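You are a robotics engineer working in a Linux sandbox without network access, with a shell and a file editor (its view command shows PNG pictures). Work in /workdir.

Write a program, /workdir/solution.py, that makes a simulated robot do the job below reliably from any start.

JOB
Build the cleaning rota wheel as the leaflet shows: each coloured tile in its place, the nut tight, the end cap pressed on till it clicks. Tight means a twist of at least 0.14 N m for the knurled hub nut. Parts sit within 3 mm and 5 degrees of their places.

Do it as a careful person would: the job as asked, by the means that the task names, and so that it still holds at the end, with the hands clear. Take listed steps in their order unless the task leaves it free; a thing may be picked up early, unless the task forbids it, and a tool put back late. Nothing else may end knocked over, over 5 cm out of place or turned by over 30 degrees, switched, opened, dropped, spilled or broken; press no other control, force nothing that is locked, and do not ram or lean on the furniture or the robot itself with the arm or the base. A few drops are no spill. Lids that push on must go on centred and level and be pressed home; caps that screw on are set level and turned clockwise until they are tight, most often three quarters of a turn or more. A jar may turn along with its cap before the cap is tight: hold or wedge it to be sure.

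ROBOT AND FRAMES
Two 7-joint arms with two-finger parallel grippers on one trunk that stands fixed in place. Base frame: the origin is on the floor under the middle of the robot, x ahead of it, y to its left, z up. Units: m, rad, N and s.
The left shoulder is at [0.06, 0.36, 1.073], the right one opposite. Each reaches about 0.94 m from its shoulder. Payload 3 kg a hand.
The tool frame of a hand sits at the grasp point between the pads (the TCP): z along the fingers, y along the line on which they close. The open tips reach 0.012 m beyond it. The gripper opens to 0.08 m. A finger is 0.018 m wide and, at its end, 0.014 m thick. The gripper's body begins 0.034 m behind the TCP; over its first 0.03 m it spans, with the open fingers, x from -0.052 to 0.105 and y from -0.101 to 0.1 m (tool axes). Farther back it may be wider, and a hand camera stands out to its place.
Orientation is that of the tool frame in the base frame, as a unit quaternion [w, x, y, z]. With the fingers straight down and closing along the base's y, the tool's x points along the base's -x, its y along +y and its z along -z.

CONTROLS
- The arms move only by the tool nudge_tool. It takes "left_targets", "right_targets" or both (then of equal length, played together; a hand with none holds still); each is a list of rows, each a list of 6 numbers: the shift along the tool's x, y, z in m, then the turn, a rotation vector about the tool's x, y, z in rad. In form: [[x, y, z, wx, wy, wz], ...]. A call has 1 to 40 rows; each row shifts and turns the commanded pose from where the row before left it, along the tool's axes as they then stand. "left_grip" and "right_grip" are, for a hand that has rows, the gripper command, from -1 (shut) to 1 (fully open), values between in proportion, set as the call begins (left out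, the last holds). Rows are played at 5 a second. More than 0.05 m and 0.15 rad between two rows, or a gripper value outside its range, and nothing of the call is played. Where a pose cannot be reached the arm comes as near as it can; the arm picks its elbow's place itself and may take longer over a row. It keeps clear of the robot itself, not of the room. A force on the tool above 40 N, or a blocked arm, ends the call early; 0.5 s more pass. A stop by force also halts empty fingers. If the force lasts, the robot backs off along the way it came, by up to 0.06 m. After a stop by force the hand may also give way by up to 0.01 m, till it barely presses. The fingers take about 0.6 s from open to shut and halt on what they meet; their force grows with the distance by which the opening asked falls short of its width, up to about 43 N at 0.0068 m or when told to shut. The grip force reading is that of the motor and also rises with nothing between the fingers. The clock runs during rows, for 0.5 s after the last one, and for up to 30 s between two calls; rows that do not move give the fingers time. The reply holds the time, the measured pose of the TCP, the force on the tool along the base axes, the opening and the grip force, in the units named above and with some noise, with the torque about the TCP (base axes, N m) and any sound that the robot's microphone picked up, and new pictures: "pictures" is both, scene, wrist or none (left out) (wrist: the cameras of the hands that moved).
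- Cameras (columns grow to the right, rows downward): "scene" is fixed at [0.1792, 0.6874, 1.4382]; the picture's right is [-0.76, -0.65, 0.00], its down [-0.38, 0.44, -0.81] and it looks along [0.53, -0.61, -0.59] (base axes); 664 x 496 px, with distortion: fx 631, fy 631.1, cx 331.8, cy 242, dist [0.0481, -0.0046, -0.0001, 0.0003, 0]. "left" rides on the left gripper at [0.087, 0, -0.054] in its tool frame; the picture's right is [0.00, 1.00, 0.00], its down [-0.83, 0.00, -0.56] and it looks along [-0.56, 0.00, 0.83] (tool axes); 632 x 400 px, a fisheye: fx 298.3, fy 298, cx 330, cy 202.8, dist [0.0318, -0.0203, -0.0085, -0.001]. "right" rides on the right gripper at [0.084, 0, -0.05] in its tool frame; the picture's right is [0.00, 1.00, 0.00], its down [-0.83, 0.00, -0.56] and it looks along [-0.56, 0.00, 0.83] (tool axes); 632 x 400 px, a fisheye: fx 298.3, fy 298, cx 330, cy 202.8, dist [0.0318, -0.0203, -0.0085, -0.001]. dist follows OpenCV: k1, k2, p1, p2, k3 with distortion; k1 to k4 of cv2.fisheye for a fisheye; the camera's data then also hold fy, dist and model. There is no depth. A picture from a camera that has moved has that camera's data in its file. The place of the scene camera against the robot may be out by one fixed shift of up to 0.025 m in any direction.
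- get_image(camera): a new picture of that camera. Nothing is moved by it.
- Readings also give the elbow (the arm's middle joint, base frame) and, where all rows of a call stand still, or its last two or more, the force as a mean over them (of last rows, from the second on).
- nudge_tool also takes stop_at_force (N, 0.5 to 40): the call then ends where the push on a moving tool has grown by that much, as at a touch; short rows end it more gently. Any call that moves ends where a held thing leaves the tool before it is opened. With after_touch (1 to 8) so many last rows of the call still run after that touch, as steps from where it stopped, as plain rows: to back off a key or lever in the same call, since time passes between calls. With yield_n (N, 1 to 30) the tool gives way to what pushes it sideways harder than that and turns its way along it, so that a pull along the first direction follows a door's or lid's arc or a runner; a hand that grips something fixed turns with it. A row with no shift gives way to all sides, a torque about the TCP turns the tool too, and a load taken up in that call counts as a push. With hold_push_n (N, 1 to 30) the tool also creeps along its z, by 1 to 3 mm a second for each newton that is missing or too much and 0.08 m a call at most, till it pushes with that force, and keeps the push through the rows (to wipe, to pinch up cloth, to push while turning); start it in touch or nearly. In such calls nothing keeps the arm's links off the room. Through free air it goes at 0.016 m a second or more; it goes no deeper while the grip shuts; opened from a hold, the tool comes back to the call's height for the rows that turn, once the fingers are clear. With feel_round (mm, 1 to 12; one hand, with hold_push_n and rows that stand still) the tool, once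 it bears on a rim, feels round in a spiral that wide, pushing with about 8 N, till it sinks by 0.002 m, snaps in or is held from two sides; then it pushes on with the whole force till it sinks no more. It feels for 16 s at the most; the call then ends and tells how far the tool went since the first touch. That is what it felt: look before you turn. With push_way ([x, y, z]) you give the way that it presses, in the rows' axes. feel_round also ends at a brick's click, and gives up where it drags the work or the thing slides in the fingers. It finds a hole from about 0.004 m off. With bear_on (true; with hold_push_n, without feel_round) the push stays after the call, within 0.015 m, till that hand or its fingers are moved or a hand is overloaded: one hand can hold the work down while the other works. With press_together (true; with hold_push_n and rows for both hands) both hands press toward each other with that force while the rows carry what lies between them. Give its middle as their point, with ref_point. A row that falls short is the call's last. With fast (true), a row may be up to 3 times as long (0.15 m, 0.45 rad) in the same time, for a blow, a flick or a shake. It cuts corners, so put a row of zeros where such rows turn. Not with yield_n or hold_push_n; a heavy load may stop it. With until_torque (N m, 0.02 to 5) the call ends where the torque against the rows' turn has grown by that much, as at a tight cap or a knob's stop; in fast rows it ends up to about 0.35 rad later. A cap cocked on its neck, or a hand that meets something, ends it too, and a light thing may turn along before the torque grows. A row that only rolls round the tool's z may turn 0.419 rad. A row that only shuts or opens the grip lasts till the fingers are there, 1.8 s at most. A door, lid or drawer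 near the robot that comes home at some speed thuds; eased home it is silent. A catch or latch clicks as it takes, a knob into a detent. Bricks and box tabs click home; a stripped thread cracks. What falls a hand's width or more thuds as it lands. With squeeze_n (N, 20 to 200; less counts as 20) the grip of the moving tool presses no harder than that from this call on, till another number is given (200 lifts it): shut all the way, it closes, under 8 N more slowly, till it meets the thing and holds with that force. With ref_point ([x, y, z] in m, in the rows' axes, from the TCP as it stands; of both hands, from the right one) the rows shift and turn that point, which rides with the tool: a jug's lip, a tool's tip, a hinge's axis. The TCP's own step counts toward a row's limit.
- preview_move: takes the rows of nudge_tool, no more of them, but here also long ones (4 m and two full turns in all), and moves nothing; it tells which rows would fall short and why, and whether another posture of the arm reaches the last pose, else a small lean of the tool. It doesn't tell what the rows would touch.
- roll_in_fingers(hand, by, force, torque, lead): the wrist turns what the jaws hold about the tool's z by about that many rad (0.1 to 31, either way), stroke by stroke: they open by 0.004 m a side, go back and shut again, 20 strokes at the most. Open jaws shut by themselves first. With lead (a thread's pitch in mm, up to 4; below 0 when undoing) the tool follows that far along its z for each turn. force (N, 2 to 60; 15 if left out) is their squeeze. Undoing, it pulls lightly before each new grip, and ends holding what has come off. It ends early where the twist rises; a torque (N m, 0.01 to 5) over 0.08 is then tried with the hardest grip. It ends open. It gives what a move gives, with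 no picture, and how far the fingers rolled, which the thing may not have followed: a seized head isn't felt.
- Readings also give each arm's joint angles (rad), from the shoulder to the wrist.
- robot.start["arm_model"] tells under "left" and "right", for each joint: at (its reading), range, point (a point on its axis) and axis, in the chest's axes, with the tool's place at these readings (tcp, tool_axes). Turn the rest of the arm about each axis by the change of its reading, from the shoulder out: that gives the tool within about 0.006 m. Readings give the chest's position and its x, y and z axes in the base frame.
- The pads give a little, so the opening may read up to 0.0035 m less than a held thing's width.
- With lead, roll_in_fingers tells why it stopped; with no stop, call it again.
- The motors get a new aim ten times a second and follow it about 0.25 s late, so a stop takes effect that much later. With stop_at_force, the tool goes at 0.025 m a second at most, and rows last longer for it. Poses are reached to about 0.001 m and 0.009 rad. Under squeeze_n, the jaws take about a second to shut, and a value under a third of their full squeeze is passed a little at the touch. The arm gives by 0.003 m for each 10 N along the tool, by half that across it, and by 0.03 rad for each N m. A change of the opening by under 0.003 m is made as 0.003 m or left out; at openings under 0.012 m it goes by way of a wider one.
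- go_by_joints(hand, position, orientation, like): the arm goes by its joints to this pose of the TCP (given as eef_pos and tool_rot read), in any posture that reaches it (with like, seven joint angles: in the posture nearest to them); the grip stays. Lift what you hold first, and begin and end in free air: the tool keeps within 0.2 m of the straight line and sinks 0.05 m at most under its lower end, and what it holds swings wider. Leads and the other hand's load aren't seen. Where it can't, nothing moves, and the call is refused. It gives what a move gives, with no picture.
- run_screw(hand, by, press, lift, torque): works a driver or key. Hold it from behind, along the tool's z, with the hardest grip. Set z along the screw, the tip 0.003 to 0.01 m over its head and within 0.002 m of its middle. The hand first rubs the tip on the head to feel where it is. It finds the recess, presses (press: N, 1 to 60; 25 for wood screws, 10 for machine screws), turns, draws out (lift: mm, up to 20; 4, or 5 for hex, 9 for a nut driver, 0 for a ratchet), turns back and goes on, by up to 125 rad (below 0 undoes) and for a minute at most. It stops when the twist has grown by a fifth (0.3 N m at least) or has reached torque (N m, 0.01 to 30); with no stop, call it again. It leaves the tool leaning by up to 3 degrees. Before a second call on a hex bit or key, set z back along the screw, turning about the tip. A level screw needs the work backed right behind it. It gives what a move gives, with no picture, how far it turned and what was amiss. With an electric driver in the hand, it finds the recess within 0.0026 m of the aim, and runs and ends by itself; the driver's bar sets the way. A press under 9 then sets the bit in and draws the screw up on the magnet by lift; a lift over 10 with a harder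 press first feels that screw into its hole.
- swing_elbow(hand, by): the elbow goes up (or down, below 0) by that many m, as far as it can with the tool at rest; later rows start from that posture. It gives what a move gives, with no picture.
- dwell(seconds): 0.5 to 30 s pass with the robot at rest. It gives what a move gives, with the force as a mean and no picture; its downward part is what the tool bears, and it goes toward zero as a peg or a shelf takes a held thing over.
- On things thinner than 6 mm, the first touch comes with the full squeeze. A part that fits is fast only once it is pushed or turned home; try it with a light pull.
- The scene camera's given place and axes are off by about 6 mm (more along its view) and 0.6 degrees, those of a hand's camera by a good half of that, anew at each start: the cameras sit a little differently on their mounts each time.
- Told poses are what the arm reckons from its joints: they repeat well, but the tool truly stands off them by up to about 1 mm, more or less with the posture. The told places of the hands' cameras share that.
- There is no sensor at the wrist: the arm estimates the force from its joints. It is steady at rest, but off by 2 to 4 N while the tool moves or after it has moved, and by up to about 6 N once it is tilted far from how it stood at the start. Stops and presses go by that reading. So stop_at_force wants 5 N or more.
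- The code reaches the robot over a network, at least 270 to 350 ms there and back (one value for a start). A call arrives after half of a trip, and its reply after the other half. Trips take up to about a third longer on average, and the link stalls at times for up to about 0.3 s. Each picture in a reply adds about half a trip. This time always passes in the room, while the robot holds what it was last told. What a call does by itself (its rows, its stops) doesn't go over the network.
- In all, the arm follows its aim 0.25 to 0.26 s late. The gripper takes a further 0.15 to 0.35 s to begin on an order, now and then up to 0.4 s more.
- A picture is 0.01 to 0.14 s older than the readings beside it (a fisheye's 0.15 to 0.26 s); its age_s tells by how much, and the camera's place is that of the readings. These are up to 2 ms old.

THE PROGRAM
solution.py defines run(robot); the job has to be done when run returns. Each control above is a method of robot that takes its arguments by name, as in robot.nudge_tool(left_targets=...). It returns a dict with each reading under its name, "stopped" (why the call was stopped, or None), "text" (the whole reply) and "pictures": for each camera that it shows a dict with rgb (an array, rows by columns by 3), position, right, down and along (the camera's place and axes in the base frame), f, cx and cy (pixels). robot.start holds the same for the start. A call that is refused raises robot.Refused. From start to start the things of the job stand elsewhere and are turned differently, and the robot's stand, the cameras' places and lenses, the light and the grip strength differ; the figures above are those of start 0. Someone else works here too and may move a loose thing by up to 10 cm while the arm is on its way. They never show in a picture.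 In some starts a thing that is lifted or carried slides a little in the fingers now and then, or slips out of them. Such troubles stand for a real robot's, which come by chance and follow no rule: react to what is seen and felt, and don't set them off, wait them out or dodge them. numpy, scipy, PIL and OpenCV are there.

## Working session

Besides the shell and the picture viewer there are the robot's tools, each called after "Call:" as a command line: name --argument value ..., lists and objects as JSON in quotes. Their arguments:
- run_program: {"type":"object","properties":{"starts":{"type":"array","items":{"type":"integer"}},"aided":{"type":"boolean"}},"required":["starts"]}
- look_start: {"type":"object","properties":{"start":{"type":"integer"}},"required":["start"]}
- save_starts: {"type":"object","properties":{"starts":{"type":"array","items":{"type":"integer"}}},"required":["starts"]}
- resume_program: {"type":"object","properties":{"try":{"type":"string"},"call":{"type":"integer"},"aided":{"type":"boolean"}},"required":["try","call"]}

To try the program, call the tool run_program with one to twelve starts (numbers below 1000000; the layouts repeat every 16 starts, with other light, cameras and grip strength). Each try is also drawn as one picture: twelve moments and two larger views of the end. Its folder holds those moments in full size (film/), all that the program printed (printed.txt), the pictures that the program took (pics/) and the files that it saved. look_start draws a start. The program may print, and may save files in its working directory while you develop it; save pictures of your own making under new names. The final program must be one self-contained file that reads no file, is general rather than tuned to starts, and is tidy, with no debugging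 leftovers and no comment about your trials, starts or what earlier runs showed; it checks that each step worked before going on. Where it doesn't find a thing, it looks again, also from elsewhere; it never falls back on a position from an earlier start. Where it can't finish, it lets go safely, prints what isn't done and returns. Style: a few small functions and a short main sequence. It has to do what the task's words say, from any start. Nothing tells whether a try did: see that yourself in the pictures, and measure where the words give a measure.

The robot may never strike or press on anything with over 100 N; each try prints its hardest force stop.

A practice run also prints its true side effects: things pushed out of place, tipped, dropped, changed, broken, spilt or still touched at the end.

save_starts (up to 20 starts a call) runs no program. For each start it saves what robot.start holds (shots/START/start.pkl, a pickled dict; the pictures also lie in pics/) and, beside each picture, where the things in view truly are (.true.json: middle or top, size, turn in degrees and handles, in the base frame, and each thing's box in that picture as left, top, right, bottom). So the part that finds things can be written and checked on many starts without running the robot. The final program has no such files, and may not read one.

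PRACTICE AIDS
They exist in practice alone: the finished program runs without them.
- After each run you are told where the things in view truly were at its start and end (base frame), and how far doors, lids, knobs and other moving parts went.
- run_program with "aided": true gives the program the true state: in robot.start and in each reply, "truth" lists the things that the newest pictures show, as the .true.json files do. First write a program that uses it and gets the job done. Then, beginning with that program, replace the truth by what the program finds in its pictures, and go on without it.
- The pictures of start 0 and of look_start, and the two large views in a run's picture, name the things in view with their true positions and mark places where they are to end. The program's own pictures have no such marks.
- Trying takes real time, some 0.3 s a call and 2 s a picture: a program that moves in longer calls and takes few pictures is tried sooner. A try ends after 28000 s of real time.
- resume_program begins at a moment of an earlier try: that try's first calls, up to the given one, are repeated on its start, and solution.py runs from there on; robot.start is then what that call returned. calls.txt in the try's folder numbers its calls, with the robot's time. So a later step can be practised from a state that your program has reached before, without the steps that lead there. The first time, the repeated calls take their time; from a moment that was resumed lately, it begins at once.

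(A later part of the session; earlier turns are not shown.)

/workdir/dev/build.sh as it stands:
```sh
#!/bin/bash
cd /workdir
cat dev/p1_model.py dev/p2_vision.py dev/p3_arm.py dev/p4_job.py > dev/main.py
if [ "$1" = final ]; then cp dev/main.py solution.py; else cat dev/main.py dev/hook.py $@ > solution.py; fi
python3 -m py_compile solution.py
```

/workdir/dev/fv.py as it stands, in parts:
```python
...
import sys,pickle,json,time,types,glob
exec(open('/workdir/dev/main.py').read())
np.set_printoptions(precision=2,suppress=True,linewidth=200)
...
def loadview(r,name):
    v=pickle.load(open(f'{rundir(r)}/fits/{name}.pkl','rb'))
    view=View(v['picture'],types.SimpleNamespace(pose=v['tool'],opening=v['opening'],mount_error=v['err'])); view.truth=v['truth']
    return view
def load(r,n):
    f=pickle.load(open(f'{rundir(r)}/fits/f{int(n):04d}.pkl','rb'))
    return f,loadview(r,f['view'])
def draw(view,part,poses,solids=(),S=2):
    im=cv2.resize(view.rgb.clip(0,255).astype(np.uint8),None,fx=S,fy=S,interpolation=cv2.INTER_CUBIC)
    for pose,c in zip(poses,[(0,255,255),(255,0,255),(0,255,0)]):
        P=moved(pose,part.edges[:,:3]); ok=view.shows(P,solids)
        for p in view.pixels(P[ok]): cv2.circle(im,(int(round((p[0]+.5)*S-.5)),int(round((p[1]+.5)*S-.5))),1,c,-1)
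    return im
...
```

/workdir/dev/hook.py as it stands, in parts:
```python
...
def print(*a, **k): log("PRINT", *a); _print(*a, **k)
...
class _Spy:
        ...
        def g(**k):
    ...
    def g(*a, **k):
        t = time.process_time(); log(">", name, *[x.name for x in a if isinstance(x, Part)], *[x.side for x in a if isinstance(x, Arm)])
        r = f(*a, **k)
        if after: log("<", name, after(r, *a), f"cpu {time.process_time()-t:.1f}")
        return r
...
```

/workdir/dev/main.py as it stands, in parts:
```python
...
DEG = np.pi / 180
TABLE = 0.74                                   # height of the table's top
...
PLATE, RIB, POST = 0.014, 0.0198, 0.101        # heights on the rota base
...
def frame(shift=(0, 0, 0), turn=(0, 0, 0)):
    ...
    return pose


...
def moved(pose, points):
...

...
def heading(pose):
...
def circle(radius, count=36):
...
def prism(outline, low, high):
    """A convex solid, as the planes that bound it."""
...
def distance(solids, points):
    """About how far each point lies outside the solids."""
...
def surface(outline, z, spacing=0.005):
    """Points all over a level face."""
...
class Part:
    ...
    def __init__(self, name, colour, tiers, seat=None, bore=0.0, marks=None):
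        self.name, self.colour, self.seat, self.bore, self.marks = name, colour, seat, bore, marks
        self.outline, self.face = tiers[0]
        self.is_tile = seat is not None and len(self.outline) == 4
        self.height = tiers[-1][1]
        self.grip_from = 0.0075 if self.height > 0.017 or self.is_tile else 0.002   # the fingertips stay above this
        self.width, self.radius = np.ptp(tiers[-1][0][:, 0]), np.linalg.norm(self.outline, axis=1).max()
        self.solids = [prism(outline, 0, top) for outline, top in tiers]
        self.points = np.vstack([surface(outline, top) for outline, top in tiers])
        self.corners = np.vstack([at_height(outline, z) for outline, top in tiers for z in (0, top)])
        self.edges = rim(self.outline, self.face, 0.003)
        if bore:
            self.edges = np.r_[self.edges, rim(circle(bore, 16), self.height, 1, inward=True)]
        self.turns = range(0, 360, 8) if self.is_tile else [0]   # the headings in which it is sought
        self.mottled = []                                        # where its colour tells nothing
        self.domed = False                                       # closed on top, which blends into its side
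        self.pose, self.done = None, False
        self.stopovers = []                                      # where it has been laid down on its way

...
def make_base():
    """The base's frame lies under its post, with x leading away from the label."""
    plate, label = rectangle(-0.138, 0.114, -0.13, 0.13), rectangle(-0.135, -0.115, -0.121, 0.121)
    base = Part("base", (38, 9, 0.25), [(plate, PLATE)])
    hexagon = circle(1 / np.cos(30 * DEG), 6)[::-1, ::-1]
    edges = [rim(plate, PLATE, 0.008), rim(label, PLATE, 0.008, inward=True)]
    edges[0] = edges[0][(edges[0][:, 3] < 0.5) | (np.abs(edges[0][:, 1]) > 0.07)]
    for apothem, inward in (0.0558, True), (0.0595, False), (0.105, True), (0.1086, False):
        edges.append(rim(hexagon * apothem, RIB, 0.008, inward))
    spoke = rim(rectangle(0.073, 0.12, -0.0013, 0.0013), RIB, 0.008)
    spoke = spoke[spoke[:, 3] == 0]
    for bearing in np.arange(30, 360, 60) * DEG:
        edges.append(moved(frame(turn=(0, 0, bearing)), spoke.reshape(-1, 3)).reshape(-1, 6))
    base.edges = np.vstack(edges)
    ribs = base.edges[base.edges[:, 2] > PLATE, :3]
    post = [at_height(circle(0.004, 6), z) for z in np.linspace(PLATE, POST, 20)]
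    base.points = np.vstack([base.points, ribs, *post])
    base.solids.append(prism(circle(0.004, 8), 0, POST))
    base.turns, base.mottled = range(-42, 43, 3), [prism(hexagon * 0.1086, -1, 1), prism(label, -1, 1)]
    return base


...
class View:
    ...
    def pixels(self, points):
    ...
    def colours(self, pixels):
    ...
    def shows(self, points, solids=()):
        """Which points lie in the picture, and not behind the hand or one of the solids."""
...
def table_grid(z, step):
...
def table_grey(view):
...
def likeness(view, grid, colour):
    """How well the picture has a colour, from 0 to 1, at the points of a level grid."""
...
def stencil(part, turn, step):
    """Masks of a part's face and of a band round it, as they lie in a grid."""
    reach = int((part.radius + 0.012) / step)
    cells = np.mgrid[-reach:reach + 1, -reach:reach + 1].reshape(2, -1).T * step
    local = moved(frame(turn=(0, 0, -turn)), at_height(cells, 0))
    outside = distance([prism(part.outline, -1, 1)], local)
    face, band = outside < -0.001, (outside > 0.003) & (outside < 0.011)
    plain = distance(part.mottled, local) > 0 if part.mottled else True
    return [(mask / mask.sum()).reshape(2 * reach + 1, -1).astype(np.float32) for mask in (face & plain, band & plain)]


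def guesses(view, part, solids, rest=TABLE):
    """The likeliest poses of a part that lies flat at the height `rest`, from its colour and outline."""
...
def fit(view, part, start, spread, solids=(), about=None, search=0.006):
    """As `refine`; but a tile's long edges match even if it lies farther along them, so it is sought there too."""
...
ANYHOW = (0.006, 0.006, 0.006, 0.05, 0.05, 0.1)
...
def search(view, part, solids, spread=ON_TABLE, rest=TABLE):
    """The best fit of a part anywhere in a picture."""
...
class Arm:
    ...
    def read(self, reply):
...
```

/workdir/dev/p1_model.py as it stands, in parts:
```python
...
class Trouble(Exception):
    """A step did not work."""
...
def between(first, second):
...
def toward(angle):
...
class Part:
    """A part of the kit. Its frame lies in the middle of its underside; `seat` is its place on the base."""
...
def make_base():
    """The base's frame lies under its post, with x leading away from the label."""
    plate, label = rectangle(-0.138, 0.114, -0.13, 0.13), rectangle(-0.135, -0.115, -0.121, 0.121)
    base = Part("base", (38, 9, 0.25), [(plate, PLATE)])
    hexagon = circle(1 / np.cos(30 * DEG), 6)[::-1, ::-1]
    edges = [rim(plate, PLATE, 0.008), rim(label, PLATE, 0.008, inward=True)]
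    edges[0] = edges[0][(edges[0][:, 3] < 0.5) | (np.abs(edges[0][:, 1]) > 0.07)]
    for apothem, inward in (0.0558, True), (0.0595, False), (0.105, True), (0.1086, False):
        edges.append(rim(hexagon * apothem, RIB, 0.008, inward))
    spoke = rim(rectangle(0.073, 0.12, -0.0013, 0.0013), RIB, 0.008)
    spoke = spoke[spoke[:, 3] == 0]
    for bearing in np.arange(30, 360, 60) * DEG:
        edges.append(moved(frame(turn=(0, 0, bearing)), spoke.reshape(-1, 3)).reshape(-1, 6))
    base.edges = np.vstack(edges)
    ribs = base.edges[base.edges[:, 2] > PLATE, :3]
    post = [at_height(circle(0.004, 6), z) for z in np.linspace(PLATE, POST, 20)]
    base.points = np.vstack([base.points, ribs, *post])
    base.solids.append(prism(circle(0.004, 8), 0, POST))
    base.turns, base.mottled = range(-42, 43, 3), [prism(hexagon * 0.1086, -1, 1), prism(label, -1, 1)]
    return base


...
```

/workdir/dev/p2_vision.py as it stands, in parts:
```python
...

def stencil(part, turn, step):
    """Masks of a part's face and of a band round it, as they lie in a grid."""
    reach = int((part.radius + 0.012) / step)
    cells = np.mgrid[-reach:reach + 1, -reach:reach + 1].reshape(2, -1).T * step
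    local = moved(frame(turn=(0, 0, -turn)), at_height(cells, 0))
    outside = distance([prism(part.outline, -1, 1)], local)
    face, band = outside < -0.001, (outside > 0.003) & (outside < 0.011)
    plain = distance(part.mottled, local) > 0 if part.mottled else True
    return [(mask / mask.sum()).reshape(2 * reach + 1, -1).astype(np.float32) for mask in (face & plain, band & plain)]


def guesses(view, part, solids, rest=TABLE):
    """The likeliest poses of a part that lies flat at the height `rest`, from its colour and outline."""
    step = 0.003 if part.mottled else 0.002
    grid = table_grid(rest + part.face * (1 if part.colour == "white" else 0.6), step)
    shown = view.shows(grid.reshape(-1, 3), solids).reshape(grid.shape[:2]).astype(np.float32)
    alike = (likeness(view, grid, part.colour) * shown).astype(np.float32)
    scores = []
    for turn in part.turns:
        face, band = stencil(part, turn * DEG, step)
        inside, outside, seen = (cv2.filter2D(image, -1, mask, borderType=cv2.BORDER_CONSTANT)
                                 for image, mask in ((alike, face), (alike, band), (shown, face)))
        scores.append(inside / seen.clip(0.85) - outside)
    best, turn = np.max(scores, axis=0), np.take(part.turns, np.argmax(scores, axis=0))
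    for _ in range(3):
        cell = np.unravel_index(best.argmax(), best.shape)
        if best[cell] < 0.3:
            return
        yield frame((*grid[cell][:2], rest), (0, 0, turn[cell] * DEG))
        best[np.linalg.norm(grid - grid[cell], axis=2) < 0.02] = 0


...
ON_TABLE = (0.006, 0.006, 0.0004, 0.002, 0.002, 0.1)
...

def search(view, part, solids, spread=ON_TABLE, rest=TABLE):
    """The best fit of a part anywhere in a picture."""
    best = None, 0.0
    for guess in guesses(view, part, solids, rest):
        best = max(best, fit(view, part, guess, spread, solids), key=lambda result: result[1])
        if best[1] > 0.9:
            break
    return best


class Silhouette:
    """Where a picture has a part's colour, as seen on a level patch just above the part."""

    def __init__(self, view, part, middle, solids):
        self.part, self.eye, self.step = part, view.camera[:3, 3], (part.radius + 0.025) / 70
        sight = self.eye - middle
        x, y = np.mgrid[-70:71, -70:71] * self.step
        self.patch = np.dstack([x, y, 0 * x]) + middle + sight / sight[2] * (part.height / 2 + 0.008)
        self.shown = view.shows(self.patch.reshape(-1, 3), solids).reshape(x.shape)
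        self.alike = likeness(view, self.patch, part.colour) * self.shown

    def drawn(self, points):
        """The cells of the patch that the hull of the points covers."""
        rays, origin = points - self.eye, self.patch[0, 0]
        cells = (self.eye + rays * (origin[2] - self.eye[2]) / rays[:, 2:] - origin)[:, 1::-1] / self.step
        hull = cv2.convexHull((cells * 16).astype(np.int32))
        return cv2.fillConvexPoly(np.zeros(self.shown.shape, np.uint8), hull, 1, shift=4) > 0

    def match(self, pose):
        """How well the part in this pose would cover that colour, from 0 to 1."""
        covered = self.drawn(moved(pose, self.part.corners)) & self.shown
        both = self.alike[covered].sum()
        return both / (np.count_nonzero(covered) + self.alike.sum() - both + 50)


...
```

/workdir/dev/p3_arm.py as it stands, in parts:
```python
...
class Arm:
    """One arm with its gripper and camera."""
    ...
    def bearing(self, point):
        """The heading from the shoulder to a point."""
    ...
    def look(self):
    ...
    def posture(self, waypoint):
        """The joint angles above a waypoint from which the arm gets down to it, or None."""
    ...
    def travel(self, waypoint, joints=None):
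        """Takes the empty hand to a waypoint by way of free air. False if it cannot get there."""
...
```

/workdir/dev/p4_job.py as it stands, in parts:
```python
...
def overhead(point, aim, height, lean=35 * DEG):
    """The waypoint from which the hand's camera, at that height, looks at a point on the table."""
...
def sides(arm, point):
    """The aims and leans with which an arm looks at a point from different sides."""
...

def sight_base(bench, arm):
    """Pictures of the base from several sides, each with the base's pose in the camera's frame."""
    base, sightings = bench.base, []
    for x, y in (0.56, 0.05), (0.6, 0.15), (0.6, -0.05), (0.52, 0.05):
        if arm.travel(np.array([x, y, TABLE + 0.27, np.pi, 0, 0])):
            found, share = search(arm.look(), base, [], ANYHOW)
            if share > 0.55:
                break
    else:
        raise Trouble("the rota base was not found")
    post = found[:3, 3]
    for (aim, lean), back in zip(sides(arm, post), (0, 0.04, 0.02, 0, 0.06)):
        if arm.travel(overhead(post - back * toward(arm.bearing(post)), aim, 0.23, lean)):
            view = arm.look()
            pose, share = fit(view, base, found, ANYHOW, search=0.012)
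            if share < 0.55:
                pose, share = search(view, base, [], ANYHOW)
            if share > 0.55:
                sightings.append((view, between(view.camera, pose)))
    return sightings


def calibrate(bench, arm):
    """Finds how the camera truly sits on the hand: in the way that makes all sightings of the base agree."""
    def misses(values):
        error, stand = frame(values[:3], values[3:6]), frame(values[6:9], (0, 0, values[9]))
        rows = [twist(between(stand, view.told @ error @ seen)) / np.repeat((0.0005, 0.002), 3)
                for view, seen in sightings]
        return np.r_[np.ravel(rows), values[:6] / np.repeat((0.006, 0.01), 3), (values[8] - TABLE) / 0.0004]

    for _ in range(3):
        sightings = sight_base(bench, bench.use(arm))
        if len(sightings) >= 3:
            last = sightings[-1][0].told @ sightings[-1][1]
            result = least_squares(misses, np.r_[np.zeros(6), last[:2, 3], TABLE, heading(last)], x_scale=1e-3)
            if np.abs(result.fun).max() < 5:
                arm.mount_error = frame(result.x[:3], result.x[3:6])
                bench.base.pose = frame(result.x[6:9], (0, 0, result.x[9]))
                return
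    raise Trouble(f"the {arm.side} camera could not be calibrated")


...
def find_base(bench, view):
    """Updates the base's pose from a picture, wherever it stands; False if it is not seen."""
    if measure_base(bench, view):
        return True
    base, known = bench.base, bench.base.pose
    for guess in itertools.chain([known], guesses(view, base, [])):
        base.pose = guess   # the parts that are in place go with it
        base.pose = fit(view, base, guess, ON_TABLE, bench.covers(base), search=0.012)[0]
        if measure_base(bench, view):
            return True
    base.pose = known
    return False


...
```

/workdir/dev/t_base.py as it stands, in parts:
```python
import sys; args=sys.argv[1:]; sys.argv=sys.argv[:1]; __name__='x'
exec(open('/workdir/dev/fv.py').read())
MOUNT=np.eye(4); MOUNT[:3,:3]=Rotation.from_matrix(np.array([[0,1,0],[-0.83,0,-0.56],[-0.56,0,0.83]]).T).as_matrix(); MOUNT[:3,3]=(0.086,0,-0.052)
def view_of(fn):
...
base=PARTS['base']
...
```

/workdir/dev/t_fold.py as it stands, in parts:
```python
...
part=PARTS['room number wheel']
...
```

View /tmp/v.png

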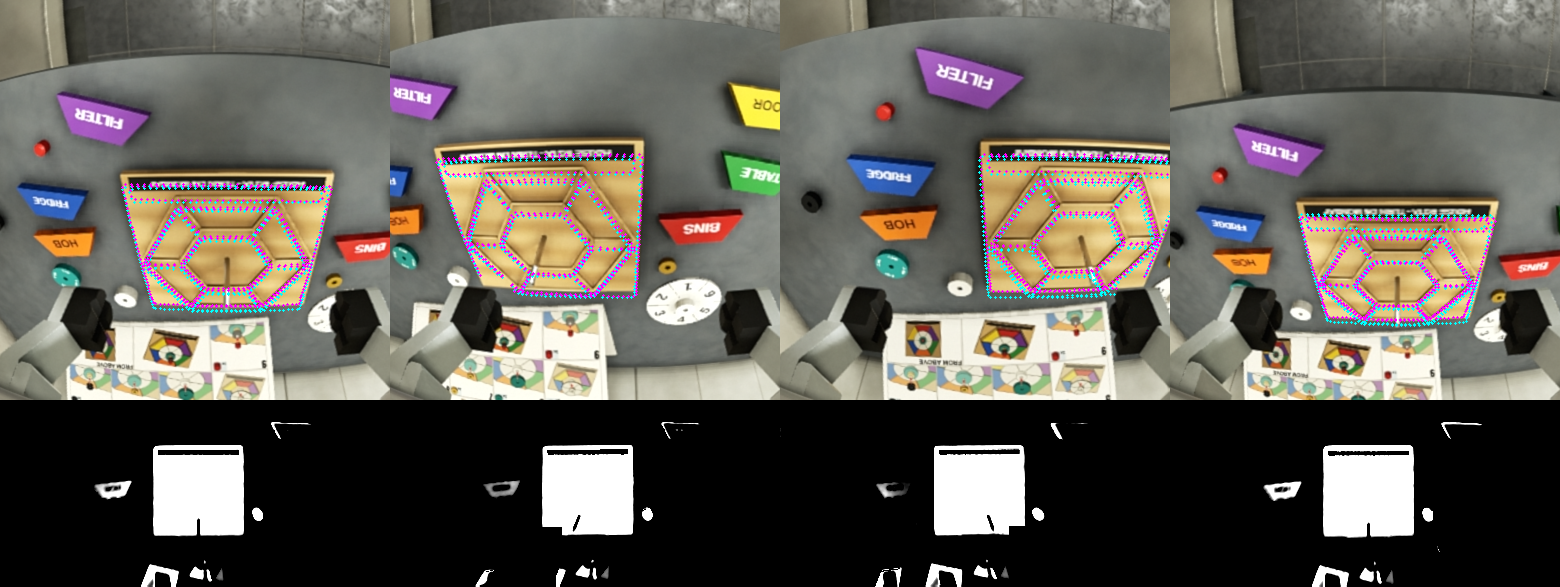

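```bash
cd /workdir; mkdir -p dev/old/w8b; cp dev/p?_*.py dev/old/w8b/; cat > dev/t_base2.py <<'EOF'
import sys; a2=sys.argv[1:]; sys.argv=sys.argv[:1]
exec(open('/workdir/dev/t_base.py').read())
res=[]
for d in a2:
    fs=[f for f in sorted(glob.glob(d+'/pics/*.json')) if '/000_' not in f and 'true' not in f and 'scene' not in f]
    for side in 'right','left':
        for i,fn in enumerate([f for f in fs if side in f.split('/')[-1]][:4]):
            v=view_of(fn); g=list(guesses(v,base,[])); r=[fit(v,base,x,ANYHOW) for x in g[:1]]; w=[fit(v,base,x,ANYHOW,search=0.012) for x in g[:1]]
            p,s=search(v,base,[],ANYHOW)
            res.append((fn[5:],i,r[0][1] if r else 0,w[0][1] if w else 0,s,np.linalg.norm(g[0][:2,3]-p[:2,3])*1e3 if g else 99))
A=np.array([r[1:] for r in res])
print(len(A),'pictures; first guess fails',(A[:,1]<=.55).sum(),'| first guess wide fails',(A[:,2]<=.55).sum(),'| search fails',(A[:,3]<=.55).sum(),'| guess off mm (50,95,100%)',np.percentile(A[A[:,3]>.55,4],[50,95,100]))
print([ (r[0],round(r[3],2),round(r[4],2)) for r in res if r[4]<=.55][:14])
EOF
export OMP_NUM_THREADS=1 OPENBLAS_NUM_THREADS=1
cp dev/main.py /tmp/main_old.py
(sed 's#/workdir/dev/main.py#/tmp/main_old.py#' dev/fv.py > /tmp/fv_old.py; sed 's#/workdir/dev/fv.py#/tmp/fv_old.py#' dev/t_base.py > /tmp/t_base_old.py; sed 's#/workdir/dev/t_base.py#/tmp/t_base_old.py#' dev/t_base2.py > /tmp/t_base2_old.py; python3 /tmp/t_base2_old.py runs/031_* runs/033_* runs/034_* > /tmp/old.txt 2>&1 &) 
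python3 - <<'EOF'
p='dev/p1_model.py'; s=open(p).read()
old='''        self.mottled = []                                        # where its colour tells nothing
'''
new='''        self.mottled, self.labels = [], []                       # where its colour tells nothing; where it has another
'''
assert old in s; s=s.replace(old,new)
old='''    base.turns, base.mottled = range(-42, 43, 3), [prism(hexagon * 0.1086, -1, 1), prism(label, -1, 1)]
'''
new='''    base.turns, base.mottled, base.labels = range(-42, 43, 3), [prism(hexagon * 0.1086, -1, 1)], [prism(label, -1, 1)]
'''
assert old in s; s=s.replace(old,new)
open(p,'w').write(s)
p='dev/p2_vision.py'; s=open(p).read()
old='''    """Masks of a part's face and of a band round it, as they lie in a grid."""
'''
new='''    """Masks of where a part's colour is expected and where not, on its labels and round it, as they lie in a grid."""
'''
assert old in s; s=s.replace(old,new)
old='''    plain = distance(part.mottled, local) > 0 if part.mottled else True
'''
new='''    if part.labels:
        label = distance(part.labels, local) < 0
        face, band = face & ~label, band | label
    plain = distance(part.mottled, local) > 0 if part.mottled else True
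'''
assert old in s; s=s.replace(old,new)
open(p,'w').write(s)
EOF
dev/build.sh; time python3 dev/t_base2.py runs/031_* runs/033_* runs/034_*; sleep 20; echo OLD; cat /tmp/old.txt
```

```text
288 pictures; first guess fails 21 | first guess wide fails 14 | search fails 8 | guess off mm (50,95,100%) [ 3.07  9.49 32.26]
[('031_start60/pics/007_right.json', np.float64(0.99), np.float64(0.37)), ('031_start60/pics/012_right.json', np.float64(0.96), np.float64(0.35)), ('031_start61/pics/042_left.json', np.float64(0.93), np.float64(0.42)), ('031_start62/pics/013_right.json', np.float64(0.81), np.float64(0.39)), ('031_start70/pics/042_left.json', np.float64(0.95), np.float64(0.39)), ('033_start73/pics/065_left.json', np.float64(0.96), np.float64(0.45)), ('034_start88/pics/065_left.json', np.float64(0.95), np.float64(0.4)), ('034_start89/pics/031_left.json', np.float64(0.19), np.float64(0.24))]
OLD
288 pictures; first guess fails 134 | first guess wide fails 114 | search fails 50 | guess off mm (50,95,100%) [ 3.77 22.21 77.96]
[('031_start59/pics/037_left.json', np.float64(0.32), np.float64(0.31)), ('031_start60/pics/007_right.json', np.float64(0.98), np.float64(0.35)), ('031_start60/pics/012_right.json', np.float64(0.96), np.float64(0.34)), ('031_start62/pics/003_right.json', np.float64(0.28), np.float64(0.17)), ('031_start62/pics/006_right.json', np.float64(0.28), np.float64(0.45)), ('031_start62/pics/013_right.json', np.float64(0.29), np.float64(0.23)), ('031_start62/pics/042_left.json', np.float64(0.31), np.float64(0.3)), ('031_start64/pics/037_left.json', np.float64(0.33), np.float64(0.33)), ('031_start65/pics/032_left.json', np.float64(0.26), np.float64(0.28)), ('031_start68/pics/042_left.json', np.float64(0.96), np.float64(0.29)), ('031_start70/pics/007_right.json', np.float64(0.27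), np.float64(0.28)), ('031_start70/pics/012_right.json', np.float64(0.97), np.float64(0.29)), ('031_start70/pics/018_right.json', np.float64(0.94), np.float64(0.29)), ('031_start70/pics/032_left.json', np.float64(0.26), np.float64(0.24))]
real	4m6.021s
user	3m59.579s
sys	0m1.994s
```

```bash
cd /workdir; cat > /tmp/t.py <<'EOF'
import sys; sys.argv=sys.argv[:1]
exec(open('/workdir/dev/t_base.py').read())
ims=[]
for fn in '034_start89/pics/031_left','031_start62/pics/013_right','031_start61/pics/042_left':
    v=view_of('runs/'+fn+'.json'); print(fn); last=None
    for g in guesses(v,base,[]):
        p,s=fit(v,base,g,ANYHOW); p2,s2=fit(v,base,g,ANYHOW,search=0.012); print(f"    guess {g[:2,3]*1e3} {heading(g)/DEG:.0f} -> {p[:3,3]*1e3} {heading(p)/DEG:.1f} share {s:.2f} | wide {p2[:3,3]*1e3} {s2:.2f}")
        last=last or (g,p)
    grid=table_grid(TABLE+0.0084,0.003); L=likeness(v,grid,base.colour)*v.shows(grid.reshape(-1,3)).reshape(grid.shape[:2])
    ims.append(np.vstack([draw(v,base,last or [],S=1)[:,120:510],np.dstack([(L*255).astype(np.uint8)]*3)[:,:390]]))
cv2.imwrite('/tmp/v.png',np.hstack(ims)[...,::-1])
EOF
python3 /tmp/t.py
```

```text
034_start89/pics/031_left
    guess [629.  47.] 6 -> [630.94  50.58 732.04] 5.4 share 0.20 | wide [629.17  49.72 732.2 ] 0.19
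    guess [665.  53.] 3 -> [672.11  52.17 732.33] 5.4 share 0.24 | wide [672.09  52.02 732.32] 0.24
    guess [698. -85.] 0 -> [698.28 -84.53 738.2 ] 0.4 share 0.14 | wide [701.49 -80.46 737.96] 0.15
031_start62/pics/013_right
    guess [695.  59.] 3 -> [697.02  61.88 741.32] 2.9 share 0.39 | wide [694.72  67.57 745.78] 0.81
    guess [668.  56.] 3 -> [672.24  59.68 733.49] 2.3 share 0.20 | wide [671.18  64.15 746.39] 0.23
    guess [668.  77.] 3 -> [671.5   77.02 731.75] 2.4 share 0.23 | wide [670.86  67.57 745.82] 0.25
031_start61/pics/042_left
    guess [698.  71.] -6 -> [697.29  64.97 740.13] -0.7 share 0.42 | wide [698.87  65.63 741.84] 0.93
    guess [761.  77.] 12 -> [763.87  75.46 743.35] 10.7 share 0.09 | wide [762.7   72.67 740.64] 0.06
    guess [665.  65.] 3 -> [673.44  61.51 742.71] 0.4 share 0.20 | wide [675.81  64.73 742.19] 0.22
```

View /tmp/v.png

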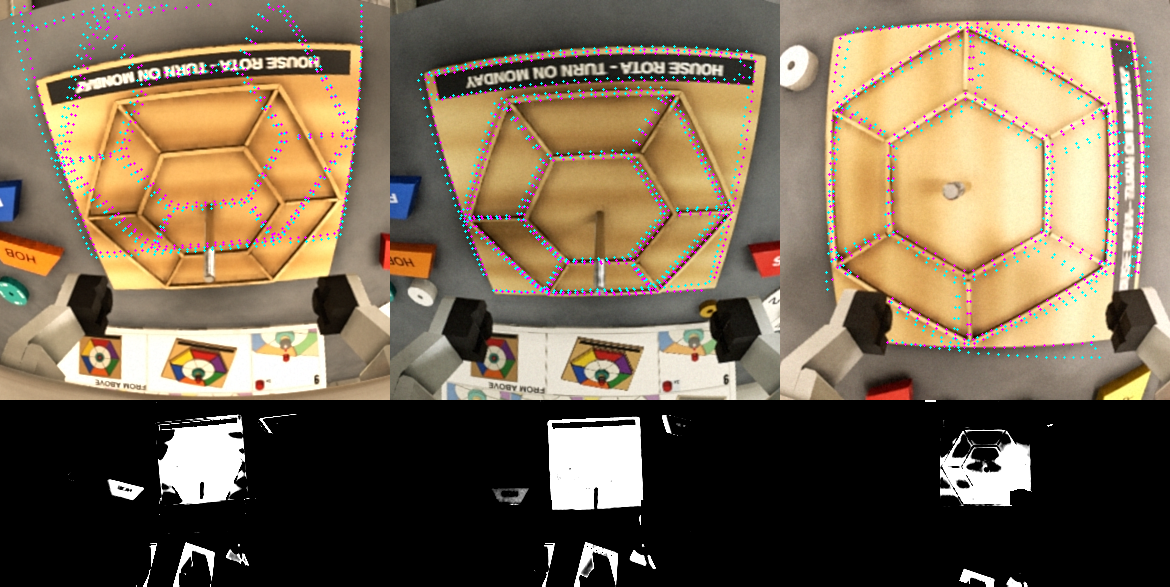

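```bash
cd /workdir; export OMP_NUM_THREADS=1 OPENBLAS_NUM_THREADS=1; cat > /tmp/t.py <<'EOF'
import sys; sys.argv=sys.argv[:1]
exec(open('/workdir/dev/t_base.py').read())
pts=surface(base.outline*0.97,PLATE,0.005); pts=pts[(distance(base.mottled,pts)>0.004)&(distance(base.labels,pts)>0.004)]
R=[]
for d in sorted(glob.glob('runs/027_*')+glob.glob('runs/028_*')+glob.glob('runs/029_*')+glob.glob('runs/031_*')):
    for fn in sorted(glob.glob(d+'/fits/f*.pkl'))[:25]:
        f=pickle.load(open(fn,'rb'))
        if f['name']!='base' or f['share']<0.75: continue
        v=loadview(d[5:8]+':'+d.split('start')[1],f['view']); P=moved(f['pose'],pts); P=P[v.shows(P)]
        c=(v.colours(v.pixels(P)[None]).clip(1)/table_grey(v)).astype(np.float32); h,s,_=cv2.cvtColor(c,cv2.COLOR_RGB2HSV)[0].T
        R.append([*np.percentile(h,[10,50,90]),*np.percentile(s,[10,50,90])])
R=np.array(R); print(len(R)); print(np.percentile(R,[0,2,50,98,100],axis=0))
EOF
python3 /tmp/t.py
```

```text
571
[[31.93 34.31 36.65  0.13  0.24  0.41]
 [32.57 35.34 37.66  0.21  0.33  0.45]
 [34.72 38.58 40.88  0.35  0.43  0.54]
 [39.73 44.57 60.17  0.43  0.51  0.59]
 [42.24 52.68 76.99  0.45  0.53  0.6 ]]
```

```bash
cd /workdir; export OMP_NUM_THREADS=1 OPENBLAS_NUM_THREADS=1; grep -n "search(" dev/p?_*.py; python3 - <<'EOF'
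p='dev/p1_model.py'; s=open(p).read()
old='Part("base", (38, 9, 0.25),'; assert old in s; s=s.replace(old,'Part("base", (44, 15, 0.2),'); open(p,'w').write(s)
p='dev/p2_vision.py'; s=open(p).read()
old=s[s.index('def search(view'):s.index('class Silhouette')]
new='''def search(view, part, solids, spread=ON_TABLE, reach=0.006, hint=None):
    """The best fit of a part anywhere in a picture, tried first at the pose `hint`."""
    best = None, 0.0
    for guess in itertools.chain([] if hint is None else [hint], guesses(view, part, solids)):
        best = max(best, fit(view, part, guess, spread, solids, search=reach), key=lambda result: result[1])
        if best[1] > 0.9:
            break
    return best


'''
s=s.replace(old,new); open(p,'w').write(s)
for p in 'dev/p3_arm.py','dev/p4_job.py':
    s=open(p).read()
    if 'def sight_base' not in s: continue
    old=s[s.index('def sight_base'):s.index('def calibrate')]
    new='''def spot_base(bench, arm, waypoint):
    """Looks for the base from a waypoint. Returns the picture and the base's pose in the camera's frame, or None."""
    if arm.travel(waypoint):
        view = arm.look()
        pose, share = search(view, bench.base, [], ANYHOW, 0.012, bench.base.pose)
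        if share > 0.55:
            bench.base.pose = pose
            return view, between(view.camera, pose)
    return None


def sight_base(bench, arm):
    """Finds the base, and then takes sightings of it from several sides."""
    for (x, y), aim in itertools.product(((0.68, 0.05), (0.72, 0.15), (0.72, -0.05)), (np.pi, 0)):
        if spot_base(bench, arm, overhead((x, y), aim, 0.32, 0 if aim else 35 * DEG)):
            break
    if bench.base.pose is None:
        raise Trouble("the rota base was not found")
    post = bench.base.pose[:3, 3]
    waypoints = [overhead(post - back * toward(arm.bearing(post)), aim, 0.23, lean)
                 for (aim, lean), back in zip(sides(arm, post), (0, 0.04, 0.02, 0, 0.06))]
    return list(filter(None, (spot_base(bench, arm, waypoint) for waypoint in waypoints)))


'''
    s=s.replace(old,new); open(p,'w').write(s); print('edited',p)
EOF
dev/build.sh
python3 - <<'EOF'
import sys; sys.argv=['x']; __name__='x'
exec(open('/workdir/dev/fv.py').read())
st=pickle.load(open('/workdir/shots/0/start.pkl','rb')); r=types.SimpleNamespace(start=st)
for side in 'left','right':
    a=Arm(r,side)
    for (x,y),aim in itertools.product(((0.68, 0.05), (0.72, 0.15), (0.72, -0.05)), (np.pi, 0)):
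        w=overhead((x,y),aim,0.32,0 if aim else 35*DEG); print(side,w,a.posture(w) is not None)
print(overhead((0.69,0.05),np.pi,0.322,0))
EOF
```

```text
dev/p2_vision.py:184:def search(view, part, solids, spread=ON_TABLE, rest=TABLE):
dev/p4_job.py:81:            found, share = search(arm.look(), base, [], ANYHOW)
dev/p4_job.py:92:                pose, share = search(view, base, [], ANYHOW)
dev/p4_job.py:188:                pose, share = search(views[-1], part, bench.covers(part))
edited dev/p4_job.py
left [0.55 0.05 1.01 3.14 0.   0.  ] True
left [0.63 0.05 0.97 0.   0.61 0.  ] True
left [0.59 0.15 1.01 3.14 0.   0.  ] True
left [0.67 0.15 0.97 0.   0.61 0.  ] True
left [ 0.59 -0.05  1.01  3.14  0.    0.  ] True
left [ 0.67 -0.05  0.97  0.    0.61  0.  ] True
right [0.55 0.05 1.01 3.14 0.   0.  ] True
right [0.63 0.05 0.97 0.   0.61 0.  ] True
right [0.59 0.15 1.01 3.14 0.   0.  ] True
right [0.67 0.15 0.97 0.   0.61 0.  ] True
right [ 0.59 -0.05  1.01  3.14  0.    0.  ] True
right [ 0.67 -0.05  0.97  0.    0.61  0.  ] True
[0.56 0.05 1.01 3.14 0.   0.  ]
```

```bash
cd /workdir; export OMP_NUM_THREADS=1 OPENBLAS_NUM_THREADS=1; python3 - <<'EOF'
p='dev/p4_job.py'; s=open(p).read()
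old='''    for (x, y), aim in itertools.product(((0.68, 0.05), (0.72, 0.15), (0.72, -0.05)), (np.pi, 0)):
        if spot_base(bench, arm, overhead((x, y), aim, 0.32, 0 if aim else 35 * DEG)):
'''
new='''    for point, (aim, lean) in itertools.product(((0.69, 0.05), (0.72, 0.15), (0.72, -0.05)), ((np.pi, 0), (0, 35 * DEG))):
        if spot_base(bench, arm, overhead(point, aim, 0.32, lean)):
'''
assert old in s; open(p,'w').write(s.replace(old,new))
EOF
dev/build.sh; cat > dev/t_base2.py <<'EOF'
import sys; a2=sys.argv[1:]; sys.argv=sys.argv[:1]
exec(open('/workdir/dev/t_base.py').read())
res=[]
for d in a2:
    fs=[f for f in sorted(glob.glob(d+'/pics/*.json')) if '/000_' not in f and 'true' not in f and 'scene' not in f]
    for side in 'right','left':
        for i,fn in enumerate([f for f in fs if side in f.split('/')[-1]][:4]):
            v=view_of(fn); g=next(guesses(v,base,[]),None); p,s=search(v,base,[],ANYHOW,0.012)
            res.append((fn[5:],s,99 if g is None else np.linalg.norm(g[:2,3]-p[:2,3])*1e3))
A=np.array([r[1:] for r in res])
print(len(A),'pictures; search fails',(A[:,0]<=.55).sum(),'| share 0,1,5,50%',np.percentile(A[:,0],[0,1,5,50]),'| first guess off mm (50,95,100%)',np.percentile(A[:,1],[50,95,100]))
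print([(r[0],float(round(r[1],2))) for r in res if r[1]<=.7][:14])
EOF
python3 dev/t_base2.py runs/027_* runs/028_* runs/029_* > /tmp/a.txt 2>&1 & python3 dev/t_base2.py runs/031_* runs/033_* runs/034_*; wait; cat /tmp/a.txt
```

```text
288 pictures; search fails 2 | share 0,1,5,50% [0.3  0.76 0.8  0.9 ] | first guess off mm (50,95,100%) [ 3.4  28.98 32.47]
[('033_start79/pics/037_left.json', 0.45), ('034_start86/pics/036_left.json', 0.3)]
288 pictures; search fails 1 | share 0,1,5,50% [0.48 0.79 0.8  0.9 ] | first guess off mm (50,95,100%) [ 3.23 28.81 32.03]
[('029_start58/pics/006_right.json', 0.48)]
```

```bash
cd /workdir; sed -i "s#for fn in '034_start89.*#for fn in '033_start79/pics/037_left','034_start86/pics/036_left','029_start58/pics/006_right':#" /tmp/t.py 2>/dev/null; cat > /tmp/t.py <<'EOF'
import sys; sys.argv=sys.argv[:1]
exec(open('/workdir/dev/t_base.py').read())
ims=[]
for fn in '033_start79/pics/037_left','034_start86/pics/036_left','029_start58/pics/006_right':
    v=view_of('runs/'+fn+'.json'); print(fn); last=None
    for g in guesses(v,base,[]):
        p2,s2=fit(v,base,g,ANYHOW,search=0.012); print(f"    guess {g[:2,3]*1e3} {heading(g)/DEG:.0f} -> {p2[:3,3]*1e3} {s2:.2f}")
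        last=last or (g,p2)
    grid=table_grid(TABLE+0.0084,0.003); L=likeness(v,grid,base.colour)*v.shows(grid.reshape(-1,3)).reshape(grid.shape[:2])
    ims.append(np.vstack([draw(v,base,last or [],S=1)[40:340,120:510],cv2.resize(np.dstack([(L*255).astype(np.uint8)]*3)[10:160,110:305],None,fx=2,fy=2)]))
cv2.imwrite('/tmp/v.png',np.hstack(ims)[...,::-1])
EOF
python3 /tmp/t.py
```

```text
033_start79/pics/037_left
    guess [728.  59.] -6 -> [733.33  53.09 741.57] 0.45
    guess [701.  47.] -6 -> [709.84  49.15 743.6 ] 0.23
    guess [701.  68.] -9 -> [706.27  68.01 731.96] 0.20
034_start86/pics/036_left
    guess [749.  41.] 0 -> [756.67  48.14 743.31] 0.30
    guess [749.  62.] 0 -> [761.83  52.3  724.86] 0.27
    guess [731.  50.] 3 -> [725.42  45.88 745.3 ] 0.19
029_start58/pics/006_right
    guess [746.  44.] -12 -> [749.67  54.73 746.56] 0.26
    guess [749.  65.] -12 -> [749.7   54.68 745.53] 0.26
    guess [773.  38.] -12 -> [777.89  42.8  739.14] 0.48
```

View /tmp/v.png

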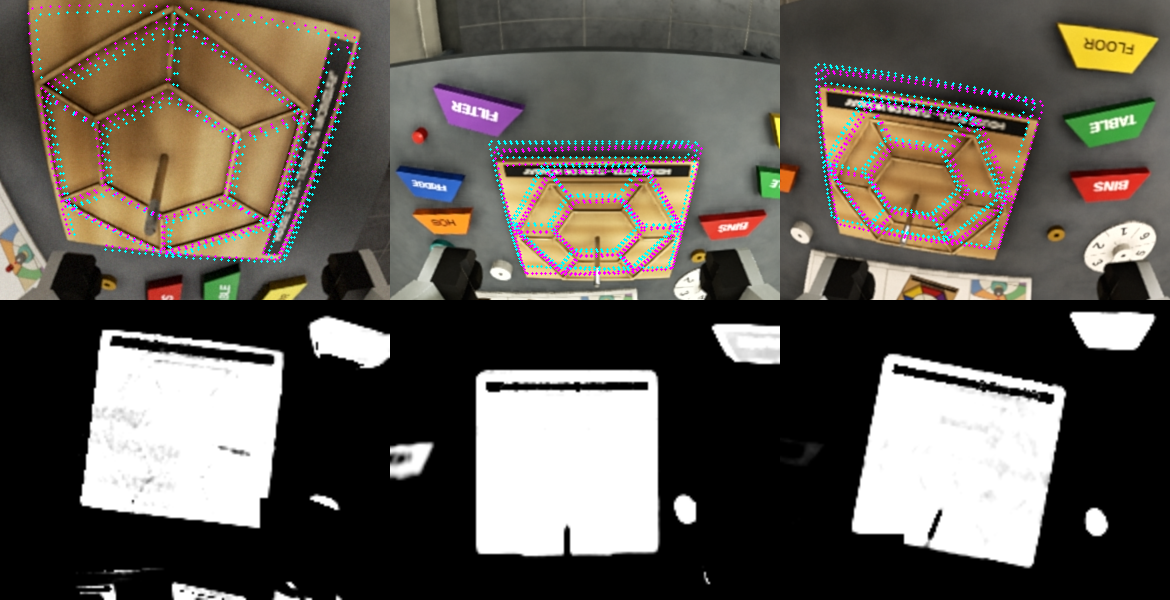

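```bash
cd /workdir; export OMP_NUM_THREADS=1 OPENBLAS_NUM_THREADS=1; python3 - <<'EOF'
p='dev/p1_model.py'; s=open('dev/old/w8b/p1_model.py').read()
old='Part("base", (38, 9, 0.25),'; assert old in s; s=s.replace(old,'Part("base", (44, 15, 0.2),'); open(p,'w').write(s)
p='dev/p2_vision.py'; s=open(p).read(); o=open('dev/old/w8b/p2_vision.py').read()
s=s.replace(s[s.index('def stencil'):s.index('def guesses')],o[o.index('def stencil'):o.index('def guesses')])
old='''    scores = []
    for turn in part.turns:
'''
new='''    if part.name == "base":   # fills in its dark label, which would pass for its edge
        alike = cv2.morphologyEx(alike, cv2.MORPH_CLOSE, np.ones((9, 9))) * shown
    scores = []
    for turn in part.turns:
'''
assert old in s; s=s.replace(old,new); open(p,'w').write(s)
EOF
dev/build.sh; python3 dev/t_base2.py runs/027_* runs/028_* runs/029_* > /tmp/a.txt 2>&1 & python3 dev/t_base2.py runs/031_* runs/033_* runs/034_*; wait; cat /tmp/a.txt
```

```text
288 pictures; search fails 4 | share 0,1,5,50% [0.38 0.43 0.8  0.9 ] | first guess off mm (50,95,100%) [ 3.36 10.29 20.39]
[('033_start79/pics/037_left.json', 0.4), ('033_start82/pics/051_left.json', 0.38), ('034_start86/pics/028_left.json', 0.39), ('034_start86/pics/036_left.json', 0.44)]
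288 pictures; search fails 1 | share 0,1,5,50% [0.47 0.79 0.8  0.9 ] | first guess off mm (50,95,100%) [ 2.91  8.95 25.37]
[('029_start58/pics/006_right.json', 0.47)]
```

```bash
cd /workdir; export OMP_NUM_THREADS=1 OPENBLAS_NUM_THREADS=1; python3 - <<'EOF'
p='dev/p2_vision.py'; s=open(p).read()
old=s[s.index('def search(view'):s.index('class Silhouette')]
new='''def search(view, part, solids):
    """The best fit of a part that lies anywhere on the table."""
    best = None, 0.0
    for guess in guesses(view, part, solids):
        best = max(best, fit(view, part, guess, ON_TABLE, solids), key=lambda result: result[1])
        if best[1] > 0.9:
            break
    return best


def base_guesses(view, base):
    """Where the base may stand: where it was or where its colour is, and then a little to each side of these."""
    rough = [pose for pose in (base.pose, *guesses(view, base, [])) if pose is not None]
    return [frame((*shift, 0)) @ pose for shift in [(0, 0), *circle(0.012, 6)] for pose in rough]


'''
open(p,'w').write(s.replace(old,new))
p='dev/p4_job.py'; s=open(p).read()
old=s[s.index('    if arm.travel(waypoint):\n        view = arm.look()\n        pose, share = search'):s.index('def sight_base')]
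new='''    if arm.travel(waypoint):
        view = arm.look()
        for guess in base_guesses(view, bench.base):
            pose, share = fit(view, bench.base, guess, ANYHOW, search=0.012)
            if share > 0.6:
                bench.base.pose = pose
                return view, between(view.camera, pose)
    return None


'''
s=s.replace(old,new)
old='    for guess in itertools.chain([known], guesses(view, base, [])):\n'; assert old in s
s=s.replace(old,'    for guess in base_guesses(view, base):\n'); open(p,'w').write(s)
EOF
dev/build.sh; cat > dev/t_base2.py <<'EOF'
import sys; a2=sys.argv[1:]; sys.argv=sys.argv[:1]
exec(open('/workdir/dev/t_base.py').read())
res=[]
for d in a2:
    fs=[f for f in sorted(glob.glob(d+'/pics/*.json')) if '/000_' not in f and 'true' not in f and 'scene' not in f]
    for side in 'right','left':
        for i,fn in enumerate([f for f in fs if side in f.split('/')[-1]][:4]):
            v=view_of(fn); wrong=0; s=0; n=0
            for n,g in enumerate(base_guesses(v,base)):
                p,s=fit(v,base,g,ANYHOW,search=0.012)
                if s>0.6: break
                wrong=max(wrong,s)
            res.append((fn[5:],s,n,wrong))
A=np.array([r[1:] for r in res])
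print(len(A),'pictures; fails',(A[:,0]<=.6).sum(),'| share 0,1,5,50%',np.percentile(A[:,0],[0,1,5,50]),'| needed retries',(A[:,1]>0).sum(),'most',A[:,1].max(),'| best rejected share',A[:,2].max())
print([(r[0],float(round(r[1],2))) for r in res if r[1]<=.72][:14])
EOF
python3 dev/t_base2.py runs/027_* runs/028_* runs/029_* > /tmp/a.txt 2>&1 & python3 dev/t_base2.py runs/031_* runs/033_* runs/034_*; wait; cat /tmp/a.txt; sed -n '/^def spot_base/,/^def look_round/p' dev/p4_job.py
```

```text
288 pictures; fails 0 | share 0,1,5,50% [0.76 0.78 0.8  0.9 ] | needed retries 7 most 5.0 | best rejected share 0.43503937007874016
[]
288 pictures; fails 0 | share 0,1,5,50% [0.78 0.79 0.8  0.9 ] | needed retries 6 most 7.0 | best rejected share 0.508
[]
def spot_base(bench, arm, waypoint):
    """Looks for the base from a waypoint. Returns the picture and the base's pose in the camera's frame, or None."""
    if arm.travel(waypoint):
        view = arm.look()
        for guess in base_guesses(view, bench.base):
            pose, share = fit(view, bench.base, guess, ANYHOW, search=0.012)
            if share > 0.6:
                bench.base.pose = pose
                return view, between(view.camera, pose)
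    return None


def sight_base(bench, arm):
    """Finds the base, and then takes sightings of it from several sides."""
    for point, (aim, lean) in itertools.product(((0.69, 0.05), (0.72, 0.15), (0.72, -0.05)), ((np.pi, 0), (0, 35 * DEG))):
        if spot_base(bench, arm, overhead(point, aim, 0.32, lean)):
            break
    if bench.base.pose is None:
        raise Trouble("the rota base was not found")
    post = bench.base.pose[:3, 3]
    waypoints = [overhead(post - back * toward(arm.bearing(post)), aim, 0.23, lean)
                 for (aim, lean), back in zip(sides(arm, post), (0, 0.04, 0.02, 0, 0.06))]
    return list(filter(None, (spot_base(bench, arm, waypoint) for waypoint in waypoints)))


def calibrate(bench, arm):
    """Finds how the camera truly sits on the hand: in the way that makes all sightings of the base agree."""
    def misses(values):
        error, stand = frame(values[:3], values[3:6]), frame(values[6:9], (0, 0, values[9]))
        rows = [twist(between(stand, view.told @ error @ seen)) / np.repeat((0.0005, 0.002), 3)
                for view, seen in sightings]
        return np.r_[np.ravel(rows), values[:6] / np.repeat((0.006, 0.01), 3), (values[8] - TABLE) / 0.0004]

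    for _ in range(3):
        sightings = sight_base(bench, bench.use(arm))
        if len(sightings) >= 3:
            last = sightings[-1][0].told @ sightings[-1][1]
            result = least_squares(misses, np.r_[np.zeros(6), last[:2, 3], TABLE, heading(last)], x_scale=1e-3)
            if np.abs(result.fun).max() < 5:
                arm.mount_error = frame(result.x[:3], result.x[3:6])
                bench.base.pose = frame(result.x[6:9], (0, 0, result.x[9]))
                return
    raise Trouble(f"the {arm.side} camera could not be calibrated")


def measure_base(bench, view, solids=()):
    """Updates the base's pose from a picture; False if the base is not where it was."""
    pose, share = fit(view, bench.base, bench.base.pose, (0.002, 0.002, 0.001, 0.002, 0.002, 0.02),
                      [*bench.covers(bench.base), *solids], search=0.004)
    if share > 0.5:
        bench.base.pose = pose
    return share > 0.5


def find_base(bench, view):
    """Updates the base's pose from a picture, wherever it stands; False if it is not seen."""
    if measure_base(bench, view):
        return True
    base, known = bench.base, bench.base.pose
    for guess in base_guesses(view, base):
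        base.pose = guess   # the parts that are in place go with it
        base.pose = fit(view, base, guess, ON_TABLE, bench.covers(base), search=0.012)[0]
        if measure_base(bench, view):
            return True
    base.pose = known
    return False


def look_round(bench, part):
```

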